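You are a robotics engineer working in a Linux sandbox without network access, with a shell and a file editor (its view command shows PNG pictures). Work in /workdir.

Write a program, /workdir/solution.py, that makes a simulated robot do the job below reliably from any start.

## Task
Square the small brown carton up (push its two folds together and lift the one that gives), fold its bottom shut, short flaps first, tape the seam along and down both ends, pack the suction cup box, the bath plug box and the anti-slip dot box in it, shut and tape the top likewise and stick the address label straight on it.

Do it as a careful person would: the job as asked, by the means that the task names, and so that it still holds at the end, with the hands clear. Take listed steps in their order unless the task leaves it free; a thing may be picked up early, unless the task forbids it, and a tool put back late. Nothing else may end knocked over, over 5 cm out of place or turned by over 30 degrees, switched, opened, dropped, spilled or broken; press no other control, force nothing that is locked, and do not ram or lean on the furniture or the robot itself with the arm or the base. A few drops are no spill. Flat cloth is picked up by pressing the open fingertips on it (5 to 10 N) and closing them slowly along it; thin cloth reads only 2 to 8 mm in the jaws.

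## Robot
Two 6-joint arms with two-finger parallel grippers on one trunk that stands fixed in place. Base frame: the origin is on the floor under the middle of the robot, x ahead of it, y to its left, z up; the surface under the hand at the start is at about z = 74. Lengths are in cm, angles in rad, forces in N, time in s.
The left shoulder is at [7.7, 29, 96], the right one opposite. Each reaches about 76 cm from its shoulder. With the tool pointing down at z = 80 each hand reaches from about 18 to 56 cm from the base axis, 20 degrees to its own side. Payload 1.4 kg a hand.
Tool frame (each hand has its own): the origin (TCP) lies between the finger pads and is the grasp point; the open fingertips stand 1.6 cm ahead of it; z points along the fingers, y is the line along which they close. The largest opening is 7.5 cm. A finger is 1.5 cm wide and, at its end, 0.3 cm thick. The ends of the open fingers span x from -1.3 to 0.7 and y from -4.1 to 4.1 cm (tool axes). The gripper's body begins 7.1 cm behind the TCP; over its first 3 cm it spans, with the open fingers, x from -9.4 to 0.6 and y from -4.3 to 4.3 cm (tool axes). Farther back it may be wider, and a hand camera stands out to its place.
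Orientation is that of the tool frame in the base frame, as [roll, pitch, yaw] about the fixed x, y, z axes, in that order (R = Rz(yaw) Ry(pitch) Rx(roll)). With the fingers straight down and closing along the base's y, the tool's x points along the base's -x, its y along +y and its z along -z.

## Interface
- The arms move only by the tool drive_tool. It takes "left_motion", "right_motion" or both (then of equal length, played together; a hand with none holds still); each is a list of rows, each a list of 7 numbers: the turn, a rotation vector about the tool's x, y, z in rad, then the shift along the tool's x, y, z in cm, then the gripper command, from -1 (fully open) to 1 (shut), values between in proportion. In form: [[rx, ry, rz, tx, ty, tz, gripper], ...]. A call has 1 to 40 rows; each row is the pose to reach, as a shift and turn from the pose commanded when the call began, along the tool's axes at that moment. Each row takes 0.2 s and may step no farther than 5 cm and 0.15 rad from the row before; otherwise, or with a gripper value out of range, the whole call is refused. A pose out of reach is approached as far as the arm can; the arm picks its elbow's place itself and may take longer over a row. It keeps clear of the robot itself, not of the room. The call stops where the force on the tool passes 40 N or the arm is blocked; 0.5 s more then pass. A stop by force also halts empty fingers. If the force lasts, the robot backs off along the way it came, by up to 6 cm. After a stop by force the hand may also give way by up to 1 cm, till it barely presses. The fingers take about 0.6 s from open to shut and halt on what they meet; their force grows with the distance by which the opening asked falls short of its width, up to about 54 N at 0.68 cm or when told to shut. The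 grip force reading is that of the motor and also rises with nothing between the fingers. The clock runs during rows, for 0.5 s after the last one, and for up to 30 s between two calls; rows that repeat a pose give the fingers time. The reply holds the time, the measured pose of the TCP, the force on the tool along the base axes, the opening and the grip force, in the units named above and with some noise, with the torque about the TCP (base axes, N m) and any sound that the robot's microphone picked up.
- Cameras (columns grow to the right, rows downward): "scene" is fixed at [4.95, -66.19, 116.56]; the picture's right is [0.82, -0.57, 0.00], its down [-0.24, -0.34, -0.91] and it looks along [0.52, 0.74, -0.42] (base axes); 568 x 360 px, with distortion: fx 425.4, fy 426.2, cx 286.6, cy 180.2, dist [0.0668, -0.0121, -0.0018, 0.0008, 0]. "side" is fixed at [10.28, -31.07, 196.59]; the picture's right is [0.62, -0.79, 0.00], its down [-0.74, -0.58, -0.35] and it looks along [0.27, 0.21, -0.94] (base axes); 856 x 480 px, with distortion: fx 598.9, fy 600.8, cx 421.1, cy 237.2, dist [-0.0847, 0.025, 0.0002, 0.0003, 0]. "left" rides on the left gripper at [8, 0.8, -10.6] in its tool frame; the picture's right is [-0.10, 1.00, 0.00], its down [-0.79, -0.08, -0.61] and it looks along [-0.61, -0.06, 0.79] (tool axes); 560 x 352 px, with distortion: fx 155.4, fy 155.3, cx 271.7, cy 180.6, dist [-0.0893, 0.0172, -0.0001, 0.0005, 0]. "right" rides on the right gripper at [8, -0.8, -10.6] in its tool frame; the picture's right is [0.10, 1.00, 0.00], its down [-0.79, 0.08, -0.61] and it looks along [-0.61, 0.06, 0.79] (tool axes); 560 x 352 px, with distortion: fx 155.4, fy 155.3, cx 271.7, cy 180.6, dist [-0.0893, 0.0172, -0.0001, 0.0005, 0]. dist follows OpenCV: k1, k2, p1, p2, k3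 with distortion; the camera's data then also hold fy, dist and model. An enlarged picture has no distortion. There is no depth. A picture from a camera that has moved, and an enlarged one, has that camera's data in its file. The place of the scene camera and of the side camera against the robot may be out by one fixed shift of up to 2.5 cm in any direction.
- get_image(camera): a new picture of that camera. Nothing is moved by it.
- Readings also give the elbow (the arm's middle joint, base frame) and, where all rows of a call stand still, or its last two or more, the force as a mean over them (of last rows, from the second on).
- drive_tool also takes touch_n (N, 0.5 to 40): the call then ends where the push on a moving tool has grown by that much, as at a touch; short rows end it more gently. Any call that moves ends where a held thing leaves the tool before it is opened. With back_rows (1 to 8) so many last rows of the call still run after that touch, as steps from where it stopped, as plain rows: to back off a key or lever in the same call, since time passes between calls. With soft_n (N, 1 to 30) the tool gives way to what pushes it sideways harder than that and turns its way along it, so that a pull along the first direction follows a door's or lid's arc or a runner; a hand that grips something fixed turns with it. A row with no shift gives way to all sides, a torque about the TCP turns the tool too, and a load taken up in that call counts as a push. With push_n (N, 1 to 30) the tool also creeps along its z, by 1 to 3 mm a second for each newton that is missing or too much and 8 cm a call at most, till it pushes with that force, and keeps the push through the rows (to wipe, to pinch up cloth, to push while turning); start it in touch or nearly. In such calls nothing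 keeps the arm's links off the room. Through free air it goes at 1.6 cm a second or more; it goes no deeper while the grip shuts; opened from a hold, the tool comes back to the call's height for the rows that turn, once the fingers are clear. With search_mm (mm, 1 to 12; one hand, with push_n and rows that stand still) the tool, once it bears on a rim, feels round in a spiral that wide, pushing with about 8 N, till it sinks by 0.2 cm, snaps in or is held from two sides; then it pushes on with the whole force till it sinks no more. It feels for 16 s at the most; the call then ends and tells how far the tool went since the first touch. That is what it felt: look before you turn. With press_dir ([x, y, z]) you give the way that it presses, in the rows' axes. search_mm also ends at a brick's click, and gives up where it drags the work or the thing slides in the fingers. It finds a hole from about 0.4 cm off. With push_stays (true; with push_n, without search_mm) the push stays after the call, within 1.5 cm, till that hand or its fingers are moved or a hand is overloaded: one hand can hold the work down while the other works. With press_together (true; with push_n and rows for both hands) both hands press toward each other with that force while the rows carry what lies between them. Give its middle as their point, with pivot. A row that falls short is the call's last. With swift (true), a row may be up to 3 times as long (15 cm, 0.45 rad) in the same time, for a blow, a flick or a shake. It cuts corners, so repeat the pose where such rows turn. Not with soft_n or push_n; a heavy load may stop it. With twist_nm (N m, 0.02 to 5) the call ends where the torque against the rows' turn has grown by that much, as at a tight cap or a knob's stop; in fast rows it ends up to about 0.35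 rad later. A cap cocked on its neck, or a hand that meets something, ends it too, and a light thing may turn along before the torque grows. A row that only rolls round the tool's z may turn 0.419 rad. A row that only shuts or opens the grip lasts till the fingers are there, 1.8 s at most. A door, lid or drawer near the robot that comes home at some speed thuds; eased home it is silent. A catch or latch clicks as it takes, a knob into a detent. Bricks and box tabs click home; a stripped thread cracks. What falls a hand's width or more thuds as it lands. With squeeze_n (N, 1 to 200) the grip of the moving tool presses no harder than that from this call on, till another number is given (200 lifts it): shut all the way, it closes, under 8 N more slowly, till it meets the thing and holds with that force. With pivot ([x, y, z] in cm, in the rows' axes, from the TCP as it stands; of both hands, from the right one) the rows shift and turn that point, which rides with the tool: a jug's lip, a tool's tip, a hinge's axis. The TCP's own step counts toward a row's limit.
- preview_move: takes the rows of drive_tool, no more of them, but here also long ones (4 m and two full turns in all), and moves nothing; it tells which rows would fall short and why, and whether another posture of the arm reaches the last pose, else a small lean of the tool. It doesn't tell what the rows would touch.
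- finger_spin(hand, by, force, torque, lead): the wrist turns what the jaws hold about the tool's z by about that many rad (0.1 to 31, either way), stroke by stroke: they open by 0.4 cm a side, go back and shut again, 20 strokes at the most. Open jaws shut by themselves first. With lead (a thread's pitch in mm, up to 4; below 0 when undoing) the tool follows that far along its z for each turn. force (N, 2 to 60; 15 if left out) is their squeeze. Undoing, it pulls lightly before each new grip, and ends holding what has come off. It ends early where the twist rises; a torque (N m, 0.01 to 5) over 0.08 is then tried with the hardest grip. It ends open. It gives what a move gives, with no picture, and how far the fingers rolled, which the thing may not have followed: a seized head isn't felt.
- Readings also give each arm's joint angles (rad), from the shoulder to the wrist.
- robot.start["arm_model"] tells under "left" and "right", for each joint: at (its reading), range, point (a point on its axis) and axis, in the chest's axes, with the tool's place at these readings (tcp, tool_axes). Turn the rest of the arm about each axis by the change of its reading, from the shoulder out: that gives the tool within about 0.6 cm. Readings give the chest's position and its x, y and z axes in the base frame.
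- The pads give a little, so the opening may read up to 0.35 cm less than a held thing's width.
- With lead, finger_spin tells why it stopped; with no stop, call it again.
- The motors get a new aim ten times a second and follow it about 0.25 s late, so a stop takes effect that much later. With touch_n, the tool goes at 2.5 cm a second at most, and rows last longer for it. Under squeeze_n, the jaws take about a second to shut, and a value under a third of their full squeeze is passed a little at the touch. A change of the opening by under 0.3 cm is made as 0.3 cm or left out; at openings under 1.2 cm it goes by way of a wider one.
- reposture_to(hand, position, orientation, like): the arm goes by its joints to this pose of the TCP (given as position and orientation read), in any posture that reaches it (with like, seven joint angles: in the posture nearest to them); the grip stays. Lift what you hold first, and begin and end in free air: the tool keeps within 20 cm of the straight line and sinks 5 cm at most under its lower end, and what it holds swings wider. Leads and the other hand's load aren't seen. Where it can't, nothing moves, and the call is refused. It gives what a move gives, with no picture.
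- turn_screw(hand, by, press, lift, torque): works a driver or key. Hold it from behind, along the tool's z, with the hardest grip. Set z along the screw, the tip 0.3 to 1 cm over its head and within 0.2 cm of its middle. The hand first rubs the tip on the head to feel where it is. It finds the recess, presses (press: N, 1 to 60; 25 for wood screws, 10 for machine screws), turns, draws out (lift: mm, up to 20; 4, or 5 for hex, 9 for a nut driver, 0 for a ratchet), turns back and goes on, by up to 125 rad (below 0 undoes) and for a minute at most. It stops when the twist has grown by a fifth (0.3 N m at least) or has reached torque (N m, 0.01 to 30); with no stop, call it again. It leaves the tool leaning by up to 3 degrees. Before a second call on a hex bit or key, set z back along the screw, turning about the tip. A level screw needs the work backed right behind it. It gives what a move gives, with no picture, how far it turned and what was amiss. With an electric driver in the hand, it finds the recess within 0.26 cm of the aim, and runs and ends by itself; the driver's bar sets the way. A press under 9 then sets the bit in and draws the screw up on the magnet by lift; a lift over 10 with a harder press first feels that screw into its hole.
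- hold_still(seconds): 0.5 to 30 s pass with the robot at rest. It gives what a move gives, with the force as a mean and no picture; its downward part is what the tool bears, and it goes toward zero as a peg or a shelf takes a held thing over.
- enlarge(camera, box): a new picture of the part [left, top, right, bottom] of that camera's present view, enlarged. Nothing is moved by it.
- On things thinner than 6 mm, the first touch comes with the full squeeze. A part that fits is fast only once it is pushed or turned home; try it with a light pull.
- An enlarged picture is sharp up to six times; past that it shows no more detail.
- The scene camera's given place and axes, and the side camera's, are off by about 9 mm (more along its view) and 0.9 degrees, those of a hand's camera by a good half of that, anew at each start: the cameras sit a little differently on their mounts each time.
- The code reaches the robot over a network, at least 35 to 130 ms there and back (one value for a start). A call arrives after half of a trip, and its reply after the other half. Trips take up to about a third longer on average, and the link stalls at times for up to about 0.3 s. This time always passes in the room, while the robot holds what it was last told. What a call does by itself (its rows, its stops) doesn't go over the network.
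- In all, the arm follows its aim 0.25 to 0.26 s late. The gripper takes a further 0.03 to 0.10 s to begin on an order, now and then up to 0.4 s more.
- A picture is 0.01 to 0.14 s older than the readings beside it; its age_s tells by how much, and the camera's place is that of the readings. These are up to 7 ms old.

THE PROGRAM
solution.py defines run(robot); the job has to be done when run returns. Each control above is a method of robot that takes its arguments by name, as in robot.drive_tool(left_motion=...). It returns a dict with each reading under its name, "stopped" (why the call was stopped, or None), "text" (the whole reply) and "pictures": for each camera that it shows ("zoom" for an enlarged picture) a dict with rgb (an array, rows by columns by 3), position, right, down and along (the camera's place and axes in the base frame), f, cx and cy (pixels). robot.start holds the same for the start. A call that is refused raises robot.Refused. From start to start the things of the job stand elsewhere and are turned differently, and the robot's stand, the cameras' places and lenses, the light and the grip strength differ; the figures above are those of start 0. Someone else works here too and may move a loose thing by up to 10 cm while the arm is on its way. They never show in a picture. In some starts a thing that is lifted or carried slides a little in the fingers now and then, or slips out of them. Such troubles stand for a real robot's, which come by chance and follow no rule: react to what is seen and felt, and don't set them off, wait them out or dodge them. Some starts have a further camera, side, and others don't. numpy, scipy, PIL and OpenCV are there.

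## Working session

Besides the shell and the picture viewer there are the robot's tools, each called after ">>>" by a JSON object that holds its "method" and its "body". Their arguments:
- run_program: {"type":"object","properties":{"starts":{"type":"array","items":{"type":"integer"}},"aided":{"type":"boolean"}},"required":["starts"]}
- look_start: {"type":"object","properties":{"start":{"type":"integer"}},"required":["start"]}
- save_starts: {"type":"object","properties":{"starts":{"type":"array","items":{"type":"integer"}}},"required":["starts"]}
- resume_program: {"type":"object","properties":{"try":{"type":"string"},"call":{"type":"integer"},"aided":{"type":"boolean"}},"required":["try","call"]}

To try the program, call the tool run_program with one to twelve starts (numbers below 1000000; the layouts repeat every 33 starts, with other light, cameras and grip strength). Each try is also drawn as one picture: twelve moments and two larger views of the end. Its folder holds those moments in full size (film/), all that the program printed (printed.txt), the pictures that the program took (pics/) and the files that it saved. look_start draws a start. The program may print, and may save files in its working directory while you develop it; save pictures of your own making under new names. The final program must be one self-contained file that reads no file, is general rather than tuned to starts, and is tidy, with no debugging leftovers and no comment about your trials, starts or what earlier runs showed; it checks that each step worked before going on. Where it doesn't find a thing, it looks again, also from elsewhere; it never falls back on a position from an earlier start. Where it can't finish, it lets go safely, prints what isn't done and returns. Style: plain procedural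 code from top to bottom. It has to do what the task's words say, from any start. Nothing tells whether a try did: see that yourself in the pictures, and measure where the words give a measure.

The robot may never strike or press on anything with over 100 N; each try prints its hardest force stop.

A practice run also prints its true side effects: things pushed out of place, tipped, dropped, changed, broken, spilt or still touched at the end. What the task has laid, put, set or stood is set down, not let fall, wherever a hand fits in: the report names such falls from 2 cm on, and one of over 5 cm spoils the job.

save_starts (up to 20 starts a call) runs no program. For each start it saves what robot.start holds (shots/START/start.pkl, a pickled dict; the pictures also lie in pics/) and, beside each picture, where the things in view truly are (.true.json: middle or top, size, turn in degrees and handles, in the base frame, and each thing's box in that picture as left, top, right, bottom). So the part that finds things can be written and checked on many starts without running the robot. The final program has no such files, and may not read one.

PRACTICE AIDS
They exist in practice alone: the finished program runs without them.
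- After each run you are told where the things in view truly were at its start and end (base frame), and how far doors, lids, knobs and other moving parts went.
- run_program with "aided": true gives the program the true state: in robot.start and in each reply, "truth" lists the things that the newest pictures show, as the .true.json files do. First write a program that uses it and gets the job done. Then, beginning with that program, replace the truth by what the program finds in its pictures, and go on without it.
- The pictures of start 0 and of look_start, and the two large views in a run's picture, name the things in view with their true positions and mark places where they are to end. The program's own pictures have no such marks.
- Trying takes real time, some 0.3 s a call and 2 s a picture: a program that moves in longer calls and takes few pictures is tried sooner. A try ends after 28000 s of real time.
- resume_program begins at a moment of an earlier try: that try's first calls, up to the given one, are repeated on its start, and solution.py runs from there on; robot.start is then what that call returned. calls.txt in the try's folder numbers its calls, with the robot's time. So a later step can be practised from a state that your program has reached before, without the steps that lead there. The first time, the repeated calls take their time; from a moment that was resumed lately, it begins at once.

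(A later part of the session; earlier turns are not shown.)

View /workdir/v/m.jpg

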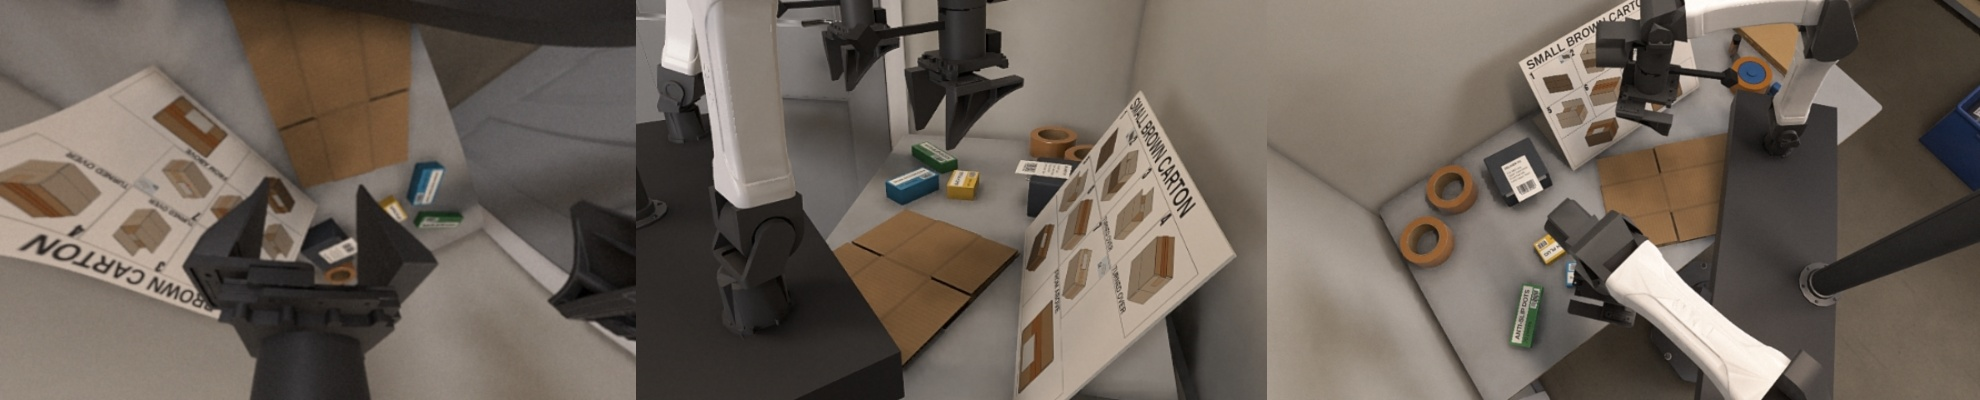

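```bash
cd /workdir && wc -l src/*.py && cat src/00_base.py && cat f.py
```

```text
   346 src/00_base.py
   122 src/10_carton.py
   202 src/20_clear.py
   321 src/30_sight.py
   222 src/35_survey.py
   155 src/37_hold.py
   174 src/38_square.py
   155 src/40_fold.py
   196 src/50_turn.py
   231 src/60_tape.py
   107 src/65_pack.py
   124 src/70_label.py
   132 src/80_job.py
     4 src/99_main.py
  2491 total
"""Erect, tape, pack, shut and label a small carton with two arms."""
import math
import re
from itertools import product

import cv2
import numpy as np
from scipy.optimize import least_squares
from scipy.spatial.transform import Rotation

HANDS = ("left", "right")
OPEN, SHUT = -1.0, 1.0
UP = np.array([0.0, 0.0, 1.0])
S = {}  # all that is known about the robot and the room in this run


class Failed(Exception):
    """A step could not be done."""


# ---------------------------------------------------------------- geometry

def vec(*values):
    return np.array(values, float)


def unit(v):
    v = np.asarray(v, float)
    return v / np.linalg.norm(v)


def cross(a, b):
    return np.array([a[1] * b[2] - a[2] * b[1], a[2] * b[0] - a[0] * b[2], a[0] * b[1] - a[1] * b[0]])


def wrap(angle, period=360.0):
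    return (angle + period / 2) % period - period / 2


def turn(axis, degrees):
    """Rotation matrix about an axis."""
    return cv2.Rodrigues(unit(axis) * math.radians(degrees))[0]


def rotvec(R):
    return Rotation.from_matrix(R).as_rotvec()


def frame(R=None, p=(0, 0, 0)):
    T = np.eye(4)
    if R is not None:
        T[:3, :3] = R
    T[:3, 3] = p
    return T


def inv(T):
    return frame(T[:3, :3].T, -T[:3, :3].T @ T[:3, 3])


def at(T, points):
    return np.asarray(points, float) @ T[:3, :3].T + T[:3, 3]


def shifted(T, by):
    return frame(T[:3, :3], T[:3, 3] + by)


def turned(T, point, axis, degrees):
    R = turn(axis, degrees)
    return frame(R @ T[:3, :3], point + R @ (T[:3, 3] - point))


def blend(A, B, t):
    R = A[:3, :3] @ cv2.Rodrigues(rotvec(A[:3, :3].T @ B[:3, :3]) * t)[0]
    return frame(R, A[:3, 3] + t * (B[:3, 3] - A[:3, 3]))


def apart(A, B):
    """Distance in cm and angle in rad between two poses."""
    c = (np.trace(A[:3, :3].T @ B[:3, :3]) - 1) / 2
    return np.linalg.norm(A[:3, 3] - B[:3, 3]), math.acos(min(1.0, max(-1.0, c)))


def tool(point, z, x, local=(0, 0, 0)):
    """Tool pose with the fingers along z, its x axis toward x and the tool's point `local` at `point`."""
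    z = unit(z)
    x = unit(np.asarray(x, float) - z * (z @ np.asarray(x, float)))
    R = np.column_stack([x, cross(z, x), z])
    return frame(R, np.asarray(point, float) - R @ np.asarray(local, float))


# ---------------------------------------------------------------- the arms

ARM_BASE = {"left": vec(6, 30, 96), "right": vec(6, -30, 96)}
UPPER_ARM, FOREARM, WRIST_LINK, TILT_MOTOR = 26.4, 25.23, 7.4, 9.5
WRIST = vec(-4.4, 0, -16.63)
TIP = vec(0, 0, 1.6)
AS_READ = np.zeros(9)
STIFFNESS = vec(76, 76, 80, 12.5, 10.3, 10)  # N m a rad
JOINT_PLAY = np.radians([0.22, 0.7, 0.7, 0.6, 0.5, 0.45])  # by so much a joint trails its command
JOINT_LOW = vec(-2.55, -1.536, 0.035, -1.536, -1.536, -2.059)
JOINT_HIGH = vec(2.55, 2.059, 3.054, 1.536, 1.536, 2.059)


def joints(hand, T, skew=None):
    """Joint readings (heading, shoulder, elbow, pitch, side tilt, roll) for a tool pose, or None.

    An arm's skew is what its joints truly stand at beyond their readings, and the shift of its base."""
    skew = S["skew"][hand] if skew is None else skew
    w = T[:3, :3] @ WRIST + T[:3, 3] - ARM_BASE[hand] - skew[6:]
    heading = math.atan2(w[1], w[0])
    out = vec(math.cos(heading), math.sin(heading), 0)
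    side = vec(-out[1], out[0], 0)
    z = T[:3, 2]
    tilt = math.asin(min(1.0, max(-1.0, z @ side)))
    slope = math.atan2(z[2], z @ out)
    r = w @ out - 2.0 - WRIST_LINK * math.cos(slope)
    h = w[2] - WRIST_LINK * math.sin(slope)
    d = math.hypot(r, h)
    c = (d * d - UPPER_ARM ** 2 - FOREARM ** 2) / (2 * UPPER_ARM * FOREARM)
    if abs(c) > 1:
        return None
    bend = math.acos(c)
    rise = math.atan2(h, r) + math.atan2(FOREARM * math.sin(bend), UPPER_ARM + FOREARM * math.cos(bend))
    shoulder = math.pi / 2 - rise
    elbow = 1.811 - shoulder - (rise - bend)
    pitch = wrap(math.pi / 2 - shoulder - elbow - slope, 2 * math.pi)
    x0 = out * math.sin(slope) - UP * math.cos(slope)
    roll = math.atan2(T[:3, 0] @ cross(z, x0), T[:3, 0] @ x0)
    return vec(heading, shoulder, elbow, pitch, tilt, roll) - skew[:6]


def reached(hand, T):
    q = joints(hand, T)
    if q is None:
        raise Failed("a pose is out of the %s arm's reach" % hand)
    return q


def arm_chain(hand, q, skew=None):
    """Tool pose and the points shoulder, elbow, pitch joint, wrist and end of the tilt motor for joint readings."""
    skew = S["skew"][hand] if skew is None else skew
    q = q + skew[:6]
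    out = vec(math.cos(q[0]), math.sin(q[0]), 0)
    side = vec(-out[1], out[0], 0)
    slopes = (math.pi / 2 - q[1], 1.811 - q[1] - q[2], math.pi / 2 - q[1] - q[2] - q[3])
    points = [ARM_BASE[hand] + skew[6:] + 2.0 * out]
    for length, slope in zip((UPPER_ARM, FOREARM, WRIST_LINK), slopes):
        d = out * math.cos(slope) + UP * math.sin(slope)
        points.append(points[-1] + length * d)
    z = d * math.cos(q[4]) + side * math.sin(q[4])
    x0 = out * math.sin(slope) - UP * math.cos(slope)
    return tool(points[-1], z, x0 * math.cos(q[5]) + cross(z, x0) * math.sin(q[5]), WRIST), points + [points[-1] - TILT_MOTOR * x0]


def slack(hand, T):
    """How far, in rad, the arm stays from its limits at a tool pose; negative when out of reach."""
    q = joints(hand, T)
    if q is None:
        return -1.0
    return float(min((q - JOINT_LOW).min(), (JOINT_HIGH - q).min(), q[2] - 0.45, 2.9 - q[2]))


def bearing(hand, T, force, point=TIP, torque=(0, 0, 0)):
    """The pose to command so that the soft arm stands at T while its `point` pushes with `force` (N)."""
    q, load = joints(hand, T), np.zeros(6)
    if q is None:
        return T
    for i in range(6):
        U = arm_chain(hand, q + 1e-4 * np.eye(6)[i])[0]
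        spin = U[:3, :3] @ T[:3, :3].T
        load[i] = (at(U, point) - at(T, point)) @ force / 1e-2 + vec(spin[2, 1], spin[0, 2], spin[1, 0]) @ torque / 1e-4
    return arm_chain(hand, np.clip(q + load / STIFFNESS, JOINT_LOW + 0.01, JOINT_HIGH - 0.01))[0]


def note(reply):
    """Keep the readings of a reply."""
    for hand in HANDS:
        if hand + "_position" in reply:
            R = Rotation.from_euler("xyz", reply[hand + "_orientation"]).as_matrix()
            S["read"][hand] = frame(R, reply[hand + "_position"])
            q = joints(hand, S["read"][hand], AS_READ)
            S["pose"][hand] = S["read"][hand] if q is None else arm_chain(hand, q)[0]
            S["force"][hand] = np.array(reply[hand + "_ft_force"], float)
            S["gap"][hand] = float(reply[hand + "_finger_gap"])
    S["heard"] += re.findall(r"\w+", " ".join(re.findall("heard: (.*)", reply.get("text", ""))))
    return reply


def skew_for(hand, offsets, shift):
    """The skew for joint offsets in degrees; with no further shift the readings hold straight ahead of the shoulder."""
    work = tool((30, ARM_BASE[hand][1], 99), -UP, (-1, 0, 0))
    skew = np.r_[np.radians(offsets), 0, 0, 0]
    skew[6:] = work[:3, 3] - arm_chain(hand, joints(hand, work, AS_READ), skew)[0][:3, 3] + shift
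    return skew


def set_skew(hand, skew):
    for kept in (S["pose"], S["aim"]):
        kept[hand] = arm_chain(hand, reached(hand, kept[hand]), skew)[0]
    S["skew"][hand] = skew


def gap_command(cm):
    return 1.0 - 2.0 * min(max(cm, 0.0), 7.5) / 7.5


def line(A, B, cm=2.5, rad=0.11, least=1):
    """Poses from A (left out) to B in even steps."""
    d, a = apart(A, B)
    n = max(least, math.ceil(d / cm - 1e-6), math.ceil(a / rad - 1e-6))
    return [blend(A, B, (i + 1) / n) for i in range(n)]


def through(start, poses, cm=2.5, rad=0.11):
    path = []
    for T in poses:
        path += line(path[-1] if path else start, T, cm, rad)
    return path


def ahead_of_friction(hand, path):
    """The poses to command for a path: each joint is led by as much as its friction makes it trail."""
    sent, last = [], joints(hand, S["aim"][hand])
    for T in path:
        q = joints(hand, T)
        if q is not None and last is not None:
            S["lead"][hand] = np.clip(S["lead"][hand] + 4 * (q - last) / JOINT_PLAY, -1, 1)
            T = arm_chain(hand, np.clip(q + S["lead"][hand] * S["play"][hand], JOINT_LOW + 0.005, JOINT_HIGH - 0.005), AS_READ)[0]
        sent.append(T)
        last = q
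    return sent


def send(robot, rows, **options):
    """Command some poses in one call. A stop drops the commands of both hands, so a hand that was to hold still is given its own again."""
    before, motions = dict(S["read"]), {}
    for hand in rows:
        steps = [inv(S["sent"][hand]) @ T for T in rows[hand]]
        motions[hand + "_motion"] = [[float(v) for v in (*rotvec(D[:3, :3]), *D[:3, 3], S["grip"][hand])] for D in steps]
    reply = note(robot.drive_tool(**motions, **options))
    reply = dict(reply, cut_short=bool(reply["stopped"]) or "out of reach" in reply["text"])
    for hand in HANDS:
        S["astray"][hand] |= reply["cut_short"]
        if hand in rows:
            S["sent"][hand] = S["read"][hand] if reply["cut_short"] else rows[hand][-1]
    if reply["stopped"] and len(rows) == 1:
        wanted = dict(S["sent"])
        S["sent"].update({hand: before[hand] for hand in HANDS if hand not in rows})
        count = max(len(line(S["sent"][hand], wanted[hand], 1.0, 0.05)) for hand in HANDS)
        if count > 1:
            send(robot, {hand: line(S["sent"][hand], wanted[hand], least=count) for hand in HANDS})
    return reply


def drive(robot, paths, grips=None, **options):
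    """Play lists of tool poses, one a row, given in the base frame for one hand or both."""
    S["grip"].update(grips or {})
    S["views"].clear()
    count = max(len(p) for p in paths.values())
    rows = {hand: [] for hand in paths}
    for poses in zip(*[ahead_of_friction(hand, path + path[-1:] * (count - len(path))) for hand, path in paths.items()]):
        steps = {hand: ((rows[hand] or [S["sent"][hand]])[-1], T, 4.9, 0.148) for hand, T in zip(paths, poses)}
        parts = max(len(line(*step)) for step in steps.values())
        rows = {hand: rows[hand] + line(*steps[hand], parts) for hand in paths}
    while any(rows.values()):
        reply = send(robot, {hand: rows[hand][:40] for hand in paths}, **options)
        for hand in paths:
            S["aim"][hand] = S["pose"][hand].copy() if reply["cut_short"] else paths[hand][-1]
            S["lead"][hand] *= not reply["cut_short"]
        slipped = re.search(r"row (\d+) \((\w+) hand\): the held thing left", reply["text"])
        if slipped and slipped[2] in S["held"]:
            raise Failed("the %s slipped from the fingers" % S["held"][slipped[2]]["name"])
        if slipped:
            rows = {hand: rows[hand][int(slipped[1]):] or rows[hand][-1:] for hand in paths}
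            parts = max(len(line(S["sent"][hand], rows[hand][0], 2.0, 0.1)) for hand in paths)
            rows = {hand: line(S["sent"][hand], rows[hand][0], 2.0, 0.1, parts) + rows[hand][1:] for hand in paths}
        else:
            rows = {hand: [] if reply["cut_short"] else rows[hand][40:] for hand in paths}
    return reply


def renew_command(robot, hand):
    """After a stop a hand's command is known only roughly; give it anew in the base frame."""
    if S["astray"][hand]:
        T, S["astray"][hand] = S["sent"][hand], False
        try:
            note(robot.reposture_to(hand=hand, position=T[:3, 3].tolist(), orientation=Rotation.from_matrix(T[:3, :3]).as_euler("xyz").tolist()))
        except robot.Refused:
            log("! renew refused")  #DEV
            S["astray"][hand] = True


def move(robot, hand, *poses, cm=2.5, rad=0.11, grip=None, **options):
    path = through(S["aim"][hand], poses, cm, rad)
    return drive(robot, {hand: path}, None if grip is None else {hand: grip}, **options)


def move_both(robot, left, right, cm=2.5, rad=0.11, **options):
    """Take both hands through their lists of poses in step."""
    paths = {hand: [S["aim"][hand]] for hand in HANDS}
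    for goals in zip(left, right):
        count = max(len(line(paths[hand][-1], T, cm, rad)) for hand, T in zip(HANDS, goals))
        for hand, T in zip(HANDS, goals):
            paths[hand] += line(paths[hand][-1], T, cm, rad, count)
    return drive(robot, {hand: path[1:] for hand, path in paths.items()}, **options)


def settle(robot, hand, T, within=0.2):
    """Bring a hand to a pose nearby, and make up for what its readings say it falls short."""
    aim = T
    for _ in range(3):
        move(robot, hand, aim, cm=1.5)
        miss = T[:3, 3] - S["pose"][hand][:3, 3]
        if np.abs(miss).max() < within:
            break
        aim = shifted(aim, np.clip(0.7 * miss, -0.5, 0.5))


def set_grip(robot, hand, value, rows=3, **options):
    return drive(robot, {hand: [S["aim"][hand]] * rows}, {hand: value}, **options)


def wait(robot, seconds):
    note(robot.hold_still(seconds=seconds))


def joint_path(hand, A, B, cm=4.0, rad=0.14):
    """Poses from A to B along a straight line in joint space."""
    a, b = reached(hand, A), reached(hand, B)
    n = 1
    while True:
        path = [arm_chain(hand, a + (b - a) * (i + 1) / n)[0] for i in range(n)]
        steps = np.array([apart(P, Q) for P, Q in zip([A] + path, path)])
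        worst = max(steps[:, 0].max() / cm, steps[:, 1].max() / rad)
        if worst <= 1:
            return path
        n = max(n + 1, int(n * worst))


def begin(robot):
    S.clear()
    S.update(read={}, pose={}, force={}, gap={}, load={}, held={}, things={}, cameras={}, views={}, heard=[], grip=dict.fromkeys(HANDS, OPEN), skew=dict.fromkeys(HANDS, AS_READ))
    note(robot.start)
    S.update(aim=dict(S["pose"]), sent=dict(S["read"]), astray=dict.fromkeys(HANDS, False), lead={hand: np.zeros(6) for hand in HANDS}, play=dict.fromkeys(HANDS, JOINT_PLAY))
#!/usr/bin/env python3
# final build
import glob,re
parts=[]
for f in sorted(glob.glob('/workdir/src/*.py')):
    parts.append("".join(l for l in open(f) if not l.rstrip().endswith('#DEV')).strip('\n'))
code="\n\n\n".join(parts)+"\n"
compile(code,'solution.py','exec')
for w in ('log(','state(robot','snap(','#DEV','"dev"','checkpoint'):
    for l in code.split('\n'):
        if re.search(r'(?<![\w.])'+re.escape(w),l): print('LEFTOVER',l)
open('/workdir/solution.py','w').write(code); print(len(code.split('\n')),'lines')
```

```bash
cd /workdir && cat src/37_hold.py
```

```text
# ---------------------------------------------------------------- picking up and setting down
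# A grip is the tool's pose in the frame of a thing's foot.


def handling(name):
    """A thing's width between the fingers, the squeeze for it, its weight and its outline as balls in the frame of its foot."""
    if name == "gun":
        return HANDLE_WIDE, 200, GUN_WEIGHT, GUN_BALLS
    long, wide, high = GOODS[name][1]
    return wide, 12, 0.4, np.array([(x * (long - high) / 2, y * (wide - high) / 2, high / 2, 0.6 * high) for x in (-1, -0.5, 0, 0.5, 1) for y in (-1, 1)])


def outline(name, F):
    B = handling(name)[3]
    return np.column_stack([at(F, B[:, :3]), B[:, 3]])


def opening(name):
    return min(7.5, handling(name)[0] + 4)


def grip_room(hand, name, place, grip, far):
    """The room to spare for taking a thing from a place or setting it down there."""
    T = on_table(place) @ grip
    if slack(hand, T) < 0:
        return -9.0
    return min(2.0, *[margin(hand, pose, far, None, opening(name)) for pose in (shifted(T, UP), shifted(T, -T[:3, 2] * 5), shifted(T, UP * 5))])


def carrying(hand, F, force=(0, 0, 0), point=(0, 0, 0)):
    """The pose to command so that a held thing's foot stands at F and a point of it pushes with a force."""
    T, lift = F @ grip_of(hand), UP * handling(S["held"][hand]["name"])[2]
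    return bearing(hand, T, force + lift, at(inv(T) @ F, point), cross(F[:3, :3] @ (CENTRE_OF_WEIGHT - point), lift) / 100)


def take(robot, hand, name, grip):
    """Pick a thing up."""
    width, squeeze, _, _ = handling(name)
    for tries_left in (2, 1, 0):
        T = on_table(numbers_of(name)) @ grip
        make_way(robot, hand, T)
        travel(robot, hand, shifted(T, -T[:3, 2] * 5), gap_command(opening(name)))
        if stayed(robot, name):
            break
        log("! moved", name, numbers_of(name))  #DEV
        if not tries_left or grip_room(hand, name, numbers_of(name), grip, room(name)) < 0:
            raise Failed("the %s was moved" % name)
    F = on_table(numbers_of(name))
    move(robot, hand, F @ grip @ frame(None, (0, 0, -4)))
    settle(robot, hand, F @ grip)
    set_grip(robot, hand, SHUT, 6, squeeze_n=squeeze)
    state(robot, "gripped", [hand])  #DEV
    if abs(S["gap"][hand] - width) > 0.8:
        set_grip(robot, hand, gap_command(opening(name)), squeeze_n=200)
        raise Failed("the fingers missed the %s" % name)
    grip = frame(grip[:3, :3], at(inv(F), S["pose"][hand][:3, 3]) * vec(1, 0, 1) + grip[:3, 3] * vec(0, 1, 0))
    S["held"][hand] = dict(S["things"].pop(name), name=name, grip=grip)
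    S["load"][hand] = outline(name, inv(grip))
    move(robot, hand, carrying(hand, F), carrying(hand, shifted(F, UP * 4)))


def lost(hand):
    return S["gap"][hand] < handling(S["held"][hand]["name"])[0] - 1


def grip_of(hand):
    if lost(hand):
        raise Failed("the %s slipped from the fingers" % S["held"][hand]["name"])
    return S["held"][hand]["grip"]


def see_grip(robot, hand):
    """See how a held thing sits in the fingers."""
    held, load = S["held"][hand], S["load"].pop(hand)
    views = [snapshot(robot, camera) for camera in S["cameras"] if camera != other(hand)]
    views = [dict(view, hidden=arms_in(view)) for view in views]
    S["load"][hand] = load
    T, parts = S["pose"][hand], [(inv(grip_of(hand)) @ inv(on_table(np.zeros(3))) @ P, half, kind) for P, half, kind in held["shape"](np.zeros(3))]
    guesses = [(1 - abs(rise) / 40, np.r_[0, 0, 0, T[2, :3] * rise]) for rise in ((0, -1.5, 1.5, -3) if held["name"] == "gun" else (0,))]
    best_fit(views, "in hand", lambda numbers: [(T @ nudge(numbers) @ P, half, kind) for P, half, kind in parts], guesses, (0.7, 4, 0.7, 0.7, 0.05, 0.7))
    keep_look(robot, "in hand", views, hand)  #DEV
    seen = S["things"].pop("in hand")
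    if seen["share"] > 0.4:
        held["grip"] = held["grip"] @ inv(nudge(seen["numbers"]))


def release(robot, hand, gap):
    """Open the fingers; what they held counts as lying on the table under them."""
    held = S["held"].pop(hand)
    F = S["pose"][hand] @ inv(held["grip"])
    add_thing(held["name"], held["shape"], (*F[:2, 3], yaw_of(F[:3, 0])))
    del S["load"][hand]
    set_grip(robot, hand, gap_command(gap), squeeze_n=200)


def set_down(robot, hand, place):
    make_way(robot, hand, on_table(place) @ grip_of(hand))
    travel(robot, hand, carrying(hand, on_table(place, 4)))
    move(robot, hand, carrying(hand, on_table(place, 0.5)), on_table(place) @ grip_of(hand), cm=1.2)
    release(robot, hand, opening(S["held"][hand]["name"]))
    move(robot, hand, S["aim"][hand] @ frame(None, (0, 0, -5)))


def shift(robot, name, grips, places):
    """Move a thing to the best of some places, which come with a liking each; grips come with a hand and a liking each."""
    far, best = room(name), (-9.0,)
    places = sorted(places, key=lambda pair: -pair[1])[:400]
    for hand, grip, bonus in sorted(grips, key=lambda option: -option[2]):
        start = grip_room(hand, name, numbers_of(name), grip, far)
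        for place, liking in places:
            if start > 0 and start + liking + bonus > best[0]:
                spare = min(start, grip_room(hand, name, place, grip, far))
                if spare > 0 and spare + liking + bonus > best[0]:
                    best = spare + liking + bonus, hand, grip, place
                    S["dev"] = "spare %.1f bonus %.1f" % (spare, bonus)  #DEV
    if len(best) == 1:
        raise Failed("the %s is out of reach" % name)
    _, hand, grip, place = best
    log("! shift", name, hand, S["dev"], numbers_of(name).round(), place.round())  #DEV
    take(robot, hand, name, grip)
    set_down(robot, hand, place)
    look(robot, name)


def box_grip(name, sign, along, lean, tilt):
    """Tool pose across a box."""
    height = GOODS[name][1][2] - 0.2 - abs(lean) / 90
    return frame(turn((1, 0, 0), tilt), (sign * along, 0, height)) @ tool((0, 0, 0), (sign * sin(lean), 0, -cos(lean)), (sign, 0, 0))


def pass_box(robot, name, liking):
    """Move a box to the free place that a function likes best; where that gives nothing, the box must not lie."""
    far, places = room(name, "table"), []
    for x, y in product(range(14, 66, 3), range(-58, 60, 3)):
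        for place in [vec(x, y, yaw) for yaw in range(0, 180, 30) if over_table((x, y, 0)) > 4.5]:
            worth = distances(outline(name, on_table(place)), far).min() > 2 and liking(place)
            places += [(place + (0, 0, half_turn), worth) for half_turn in (0, 180) if worth]
    keys = product(HANDS, (1, -1), (0, 15, -15, 30, -30, -45, -60), (0, 15, -15, 25, -25))
    shift(robot, name, [(hand, box_grip(name, sign, 0, lean, tilt), -abs(lean) / 60 - abs(tilt) / 12) for hand, sign, lean, tilt in keys], places)


def clear_away(robot, blocks):
    """Move the boxes out of some blocks."""
    zone = packed(blocks)

    def clearance(name, place):
        return distances(outline(name, on_table(place)), zone).min()

    def liking(name, place):
        return clearance(name, place) > 2.5 and 5 + min(clearance(name, place), 8) / 8 - np.hypot(*(place - numbers_of(name))[:2]) / 25

    for name in sorted((name for name in GOODS if name in S["things"]), key=lambda name: -clearance(name, numbers_of(name))):
        if clearance(name, numbers_of(name)) < 1:
            look(robot, name)
            pass_box(robot, name, lambda place: liking(name, place))
```

```bash
cd /workdir && cat src/20_clear.py src/65_pack.py
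```

```text
# ---------------------------------------------------------------- keeping clear
# A hand and its arm are a set of balls (x, y, z, radius); the things of the room are blocks (pose, half sizes).

FINGER_BALLS = np.repeat([  # y is counted outward from the pad
    (-0.4, 0.1, 1.35, 0.25), (0.35, 0.1, 1.35, 0.25), (0.2, 0.3, -1.0, 0.4), (-2.0, 0.25, -0.5, 0.4),
    (-3.7, 0.45, -2.6, 0.5), (-0.1, 0.7, -3.3, 0.7), (-5.5, 0.7, -4.0, 0.7), (-8.5, 0.9, -5.3, 0.9),
    (-0.5, 1.1, -5.4, 1.1), (-3.5, 1.1, -5.2, 1.1)], 2, axis=0)
FINGER_SIDES = np.tile((1, -1), len(FINGER_BALLS) // 2)
BODY_BALLS = np.array([(x, y, -8.5, 2.0) for x in (-1.3, -4.4, -7.5) for y in (-2.4, 0, 2.4)]
                      + [(-4.4, 0, z, 3.1) for z in (-11.5, -14, -16.5, -19)]
                      + [(0.5, 0, -11.7, 1.0), (3, 0, -11.7, 1.0), (5.5, 0, -11.7, 1.0), (8.4, 0, -11.4, 2.3)])
LINK_BALLS = np.array([(0, 0, 0.5, 0.5, 0, 3.6), (0, 0, 0.4, 0.2, 0.4, 3.0)]  # shares of the arm's five points, and radius
                      + [(0, 0, 0, 0.6, 0.4, 3.1), (0, 0, 0, 0.3, 0.7, 3.1), (0, 0, -0.2, 0.33, 0.87, 1.6)]
                      + [(0, 1 - t, t, 0, 0, 4.0 if t else 6.0) for t in np.linspace(0, 1, 7)] + [(0.2, 0.8, 0, 0, 0, 5.8), (0.4, 0.6, 0, 0, 0, 4.4)])
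TIPS, FINGERS = 8, len(FINGER_BALLS)  # so many of a hand's first balls are its fingertips and its fingers
ROBOT_BLOCKS = [(frame(None, (0, 0, 70)), vec(15.5, 42, 20)), (frame(None, (-8, 0, 110)), vec(5, 5, 40)), (frame(None, (-4, 0, 160)), vec(12, 13, 20)),
                (frame(None, (6, 30, 95)), vec(6.5, 5.5, 6.5)), (frame(None, (6, -30, 95)), vec(6.5, 5.5, 6.5))]


def packed(blocks):
    return np.array([b[0][:3, :3] for b in blocks]), np.array([b[0][:3, 3] for b in blocks]), np.array([b[1] for b in blocks])


def room(*left_out):
    """All that a hand must keep clear of, but for the named things; blocks without a colour stand in for a thing of many parts."""
    things = [parts_of(name) for name in S["things"] if name not in left_out]
    return packed(ROBOT_BLOCKS + [part for parts in things for part in [part for part in parts if not part[2]] or parts])


def fixtures(*left_out):
    """The room without the things that can be moved out of the way."""
    return room("carton", *GOODS, *left_out)


def cubes(B):
    """Blocks round those balls that are near the table."""
    return [block(frame(None, ball[:3]), [2 * ball[3]] * 3) for ball in B if ball[2] - ball[3] < TABLE + 5]


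def balls_at(hand, q, gap, load=None):
    T, points = arm_chain(hand, q)
    own = np.vstack([FINGER_BALLS, BODY_BALLS] + ([] if load is None else [load]))
    own[:FINGERS, 1] = (own[:FINGERS, 1] + gap / 2) * FINGER_SIDES
    own[:, :3] = at(T, own[:, :3])
    return np.vstack([own, np.column_stack([LINK_BALLS[:, :5] @ np.array(points), LINK_BALLS[:, 5]])])


def balls(hand, T, gap=0.0, load=None):
    """Balls of a hand, its load and its arm in the base frame."""
    return balls_at(hand, reached(hand, T), gap, load)


def distances(B, blocks):
    """Distance of each ball from the nearest of the packed blocks."""
    R, p, half = blocks
    d = np.abs(R.transpose(0, 2, 1) @ (B[:, :3].T - p[:, :, None])) - half[:, :, None]
    return (np.sqrt((np.maximum(d, 0) ** 2).sum(axis=1)) + np.minimum(d.max(axis=1), 0)).min(axis=0) - B[:, 3]


def between(A, B):
    """Least distance between two sets of balls."""
    return float((np.linalg.norm(A[:, None, :3] - B[None, :, :3], axis=2) - A[:, None, 3] - B[None, :, 3]).min())


def margin(hand, T, far, near=None, gap=0.0, touching=TIPS, load=None):
    """Room to spare at a pose in cm, where 0.1 rad to a joint's limit counts as 1 cm. The first balls may touch `near`."""
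    spare = 10 * slack(hand, T)
    if spare < 0:
        return spare - 2
    B = balls(hand, T, gap, load)
    spare = min(spare, distances(B, far).min())
    return spare if near is None else min(spare, distances(B[touching:], near).min())


def leanings(most, rolls=range(0, 360, 30)):
    """Orientations of a tool that points down, leaning by up to `most` degrees."""
    found = []
    for lean in range(0, most + 1, 15):
        for way in range(0, 360, 30 if lean else 360):
            tilt = turn((cos(way), sin(way), 0), lean)
            found += [tilt @ tool((0, 0, 0), -UP, (cos(roll), sin(roll), 0))[:3, :3] for roll in rolls]
    return found


def tip_at(point, R, local=TIP):
    return frame(R, point - R @ local)


def other(hand):
    return HANDS[1 - HANDS.index(hand)]


def standing(hand):
    """Balls of a hand where it is now."""
    return balls(hand, S["pose"][hand], S["gap"][hand], S["load"].get(hand))


def spare_room(B, blocks, partner):
    """Distance of each ball from the blocks and from the other arm's balls."""
    apart_from = (np.linalg.norm(B[:, None, :3] - partner[None, :, :3], axis=2) - partner[:, 3]).min(axis=1) - B[:, 3] - 1
    return np.minimum(distances(B, blocks), apart_from)


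def free_way(hand, a, b, ends, gap, blocks, wanted):
    """Whether the straight way between two sets of joint angles keeps clear; less is asked near the tight `ends`."""
    load, partner = S["load"].get(hand), standing(other(hand))
    marks = [(B, spare_room(B, blocks, partner)) for B in (balls_at(hand, q, gap, load) for q in ends)]
    count = int(np.abs((b - a) * vec(50, 50, 40, 25, 20, 12)).sum() / 2.0) + 1
    for i in sorted(range(1, count + 1), key=lambda i: -(i & -i)):
        B = balls_at(hand, a + (b - a) * i / count, gap, load)
        need = np.min([had - 0.3 + wanted / 20 * np.linalg.norm(B[:, :3] - M[:, :3], axis=1) for M, had in marks], axis=0)
        if (spare_room(B, blocks, partner) < np.minimum(need, wanted)).any():
            return False
    return True


def within_limits(q, spare=0.02):
    return np.clip(q, JOINT_LOW + spare, JOINT_HIGH - spare)


def route(hand, start, goal, gap, blocks, wanted):
    """Joint angles on a free way from one pose to another, if there is one: straight, or else from two random trees."""
    ends = [within_limits(reached(hand, T)) for T in (start, goal)]
    if free_way(hand, *ends, ends, gap, blocks, wanted):
        return ends
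    dice = np.random.default_rng(0)
    trees = [[(q, None)] for q in ends]
    low, high = within_limits(vec(-1.6, -0.6, 0.6, -9, -1.3, -9), 0.08), within_limits(vec(1.6, 1.5, 2.7, 9, 1.3, 9), 0.08)
    for step in range(1200):
        tree, facing = trees[step % 2], trees[1 - step % 2]
        aim = dice.uniform(low, high) if step % 3 == 0 else np.clip(tree[dice.integers(len(tree))][0] + dice.normal(0, 0.3, 6), low, high)
        node = min(tree, key=lambda n: np.abs(n[0] - aim).sum())
        q = node[0] + (aim - node[0]) * min(1.0, dice.uniform(0.1, 0.5) / (np.abs(aim - node[0]).max() + 1e-9))
        if not free_way(hand, node[0], q, ends, gap, blocks, wanted):
            continue
        tree.append((q, node))
        meeting = min(facing, key=lambda n: np.abs(n[0] - q).sum())
        if free_way(hand, q, meeting[0], ends, gap, blocks, wanted):
            halves = [[], []]
            for half, node in zip(halves, (tree[-1], meeting)):
                while node:
                    half.append(node[0])
                    node = node[1]
            way = halves[step % 2][::-1] + halves[1 - step % 2]
            kept = [0]
            while kept[-1] < len(way) - 1:
                i = kept[-1]
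                kept.append(next(j for j in range(len(way) - 1, i, -1) if j == i + 1 or free_way(hand, way[i], way[j], ends, gap, blocks, wanted)))
            return [way[i] for i in kept]
    return None


def withdraw(robot, hand):
    """Take a hand a short way off from what it is near, with its fingers as they are."""
    blocks, partner, gap = room(), standing(other(hand)), S["gap"][hand]
    start = within_limits(reached(hand, S["pose"][hand]))
    steps = np.random.default_rng(0).normal(0, 1, (1000, 6)) * np.linspace(0, 0.3, 1000)[:, None] * vec(0.5, 0.7, 1, 1, 0.6, 0.3)

    def worth(q):
        B = balls_at(hand, q, gap, S["load"].get(hand))
        return min(3.0, spare_room(B, blocks, partner).min()) + B[0, 2] / 20 - np.abs((q - start) * vec(3, 2, 1.5, 1, 1.5, 1)).sum() / 2

    goal = next((q for q in sorted(within_limits(start + steps), key=worth, reverse=True) if free_way(hand, start, q, [start], gap, blocks, 1.5)), start)
    relaxed = S["aim"][hand] if hand in S["held"] else S["pose"][hand]
    drive(robot, {hand: line(S["aim"][hand], relaxed) + joint_path(hand, relaxed, arm_chain(hand, goal)[0], 2.0, 0.1)})


def travel(robot, hand, goal, grip=None, left_out=(), cm=4.0, rad=0.14):
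    """Take a hand to a pose through free air."""
    gap = S["gap"][hand] if grip is None else max(S["gap"][hand], (1 - grip) * 3.75)
    way = route(hand, S["aim"][hand], goal, gap, room(*left_out), 2.5) or route(hand, S["aim"][hand], goal, gap, room(*left_out), 0.8)
    if not way:
        raise Failed("the %s hand finds no free way" % hand)
    poses = [S["aim"][hand]] + [arm_chain(hand, q)[0] for q in way[1:]]
    path = [T for A, B in zip(poses, poses[1:]) for T in joint_path(hand, A, B, cm, rad)]
    renew_command(robot, hand)
    reply = drive(robot, {hand: path}, None if grip is None else {hand: grip})
    if apart(S["aim"][hand], poses[-1])[0] > 3.5:
        raise Failed("the %s hand was stopped on its way" % hand)
    return reply


def park(robot, hand, keep_from):
    """Take a hand out of the way of some balls."""
    side, blocks, load = np.sign(ARM_BASE[hand][1]), room(), S["load"].get(hand)
    poses = [tool((x, side * y, z), -UP, (-1, 0, 0)) for z in (99, 104) for y in (33, 27, 40) for x in (30, 25, 20)]
    poses = [T for T in poses if slack(hand, T) > 0.1]
    travel(robot, hand, max(poses, key=lambda T: min(3.0, distances(balls(hand, T, 7.5, load), blocks).min()) + min(15, between(balls(hand, T, 7.5, load), keep_from)) / 5))


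def make_way(robot, hand, *poses):
    """Park the other hand if it stands near where this one is to go."""
    B = np.vstack([balls(hand, T, 7.5, S["load"].get(hand)) for T in poses])
    if between(B, standing(other(hand))) < 9:
        park(robot, other(hand), B)


def travel_both(robot, goals, grips):
    order = sorted(HANDS, key=lambda hand: -between(balls(hand, goals[hand], 7.5), standing(other(hand))))
    make_way(robot, order[0], goals[order[0]])
    for hand in order:
        travel(robot, hand, goals[hand], grips[hand])
# ---------------------------------------------------------------- packing
# The short flaps swing deep into the carton's ends, so the highest box is pushed to the middle of the near wall, the others go along the far one.

PACKING = {  # how far across and along the carton a box is laid, its turn, the hand's tilt toward the arm, and the grip's place and lean along the box
    "bath plug box": (4.2, 7.0, 0, 20, -3.0, 19), "suction cup box": (-1.6, 0.1, 15, 5, 0.3, 4), "anti-slip dot box": (3.9, -4.4, 0, 18, 4.5, 7)}


def packing_grip(name, sign):
    return box_grip(name, sign, *PACKING[name][4:], 0)


def far_side(C, hand):
    """The sign of the carton's x that leads away from an arm."""
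    return np.sign(C[:3, 0] @ (C[:3, 3] - ARM_BASE[hand]))


def stowing(C, hand, name, way):
    """A box's foot on its way in: over the carton, inside it, over its place and there."""
    (across, along, yaw, tilt), out = PACKING[name][:4], far_side(C, hand)
    raised = GOODS[name][1][1] / 2 * sin(abs(tilt))
    steps = ((0, 0.7 * along, 19, 0), (0, 0.75 * along, 7, 0), (across, along, 4.8 - 3 * raised, tilt), (across, along, raised + 0.2, tilt))
    return [C @ frame(turn((0, -out, 0), tilt) @ turn(UP, way * (90 + out * yaw)), (out * x, way * y, z + 1.5 * CARD - HIGH / 2)) for x, y, z, tilt in steps]


def plan_stowing(C):
    """The room to spare for the hand that reaches best into the carton, that hand, and the end that its camera is to face."""
    far, near, options = fixtures(), packed(carton_blocks(C, 90)), [(-9.0, None, 0)]
    for hand, way in [(hand, way) for hand, way in product(HANDS, (1, -1)) if S["first corner"] in (None, (far_side(C, hand), way))]:
        poses = [F @ packing_grip(name, 1) for name in PACKING for F in stowing(C, hand, name, way)]
        spare = min(margin(hand, T, far) for T in poses)
        options.append((min([spare] + [margin(hand, T, far, near, 5.0, FINGERS) + 1 for T in poses if spare > 0]), hand, way))
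    return max(options)


def packing_hold(hand, name, place, far):
    """The room to spare for taking a box from a place into the carton, and the way round that gives it."""
    return max((grip_room(hand, name, place, packing_grip(name, sign), far), sign) for sign in (1, -1))


def in_carton(name):
    return (np.abs(at(inv(carton()[0]), on_table(numbers_of(name))[:3, 3])[:2]) < (WIDE / 2, LONG / 2)).all()


def lower_box(robot, hand, poses):
    """Take a held box down to the carton's floor; gives the way back."""
    for allowance in (0.6, 0.9, 1.2):
        look(robot, "carton", free=[other(hand)])
        see_grip(robot, hand)
        *way_in, place = poses()
        move(robot, hand, *way_in, cm=1.5)
        settle(robot, hand, way_in[-1], 0.3)
        sag = S["aim"][hand][:3, 3] - way_in[-1][:3, 3]
        move(robot, hand, shifted(place, sag), bearing(hand, shifted(place, sag), -UP * 3), cm=1.0)
        log("  lowered", (S["pose"][hand] - place)[:3, 3]); boxes_state(robot)  #DEV
        if S["pose"][hand][2, 3] < place[2, 3] + allowance:
            move(robot, hand, shifted(place, sag))
            return [shifted(place, sag + UP * 5)] + way_in[1::-1]
        move(robot, hand, *way_in[::-1], cm=1.5)
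    raise Failed("the box does not reach the carton's floor")


def nudge_box(robot, hand, name, way):
    """Push the box that was just let go against the near wall with the shut fingers."""
    C, side, (_, wide, high) = carton()[0], far_side(carton()[0], hand), GOODS[name][1]
    R, out = turn(UP, -way * side * PACKING[name][2]) @ (stowing(C, hand, name, way)[-1] @ packing_grip(name, 1))[:3, :3], C[:3, 0] * side

    def tips(across, height):
        return tip_at(C[:3, 3] + out * across + C[:3, 1] * 0.5 * way + UP * (high + height + 1.5 * CARD - HIGH / 2), R)

    behind = (at(S["pose"][hand], TIP) - C[:3, 3]) @ out + wide / 2 + 1.5
    move(robot, hand, tips(0, 2), cm=1)
    settle(robot, hand, tips(behind, 1.5), 0.3)
    move(robot, hand, shifted(S["aim"][hand], -UP * 3.3), tips(wide + 0.4 - WIDE / 2, -1.8), cm=0.8)
    boxes_state(robot)  #DEV
    move(robot, hand, tips(0, -1), tips(0, 3), cm=1.5)


def pack_box(robot, name):
    look(robot, name, free=() if in_carton(name) else HANDS)
    if not in_carton(name):
        make_workable(robot, PACKING_NEEDS)
        (_, hand, way), far = plan_stowing(carton()[0]), room(name)
        if packing_hold(hand, name, numbers_of(name), far)[0] < 0.5:
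            pass_box(robot, name, lambda place: max(0, packing_hold(hand, name, place, far)[0] - 1))
        sign = packing_hold(hand, name, numbers_of(name), far)[1]
        take(robot, hand, name, packing_grip(name, sign))

        def poses():
            return [F @ frame(turn(UP, 90 - 90 * sign)) @ grip_of(hand) for F in stowing(carton()[0], hand, name, way)]

        make_way(robot, hand, *poses())
        travel(robot, hand, poses()[0])
        way_out = lower_box(robot, hand, poses)
        release(robot, hand, GOODS[name][1][1] + 0.8)
        S["first corner"] = far_side(carton()[0], hand), way
        move(robot, hand, way_out[0], cm=1)
        set_grip(robot, hand, SHUT, 6, squeeze_n=8)
        if S["gap"][hand] > 1:
            set_grip(robot, hand, OPEN)
        elif PACKING[name][0] < 0:
            nudge_box(robot, hand, name, way)
        move(robot, hand, *way_out[1:], cm=2, squeeze_n=200)
        look(robot, name, free=())
        if not in_carton(name):
            raise Failed("the %s is not in the carton" % name)
    del S["things"][name]
    snap(robot, "in", cams=HANDS); boxes_state(robot)  #DEV
```

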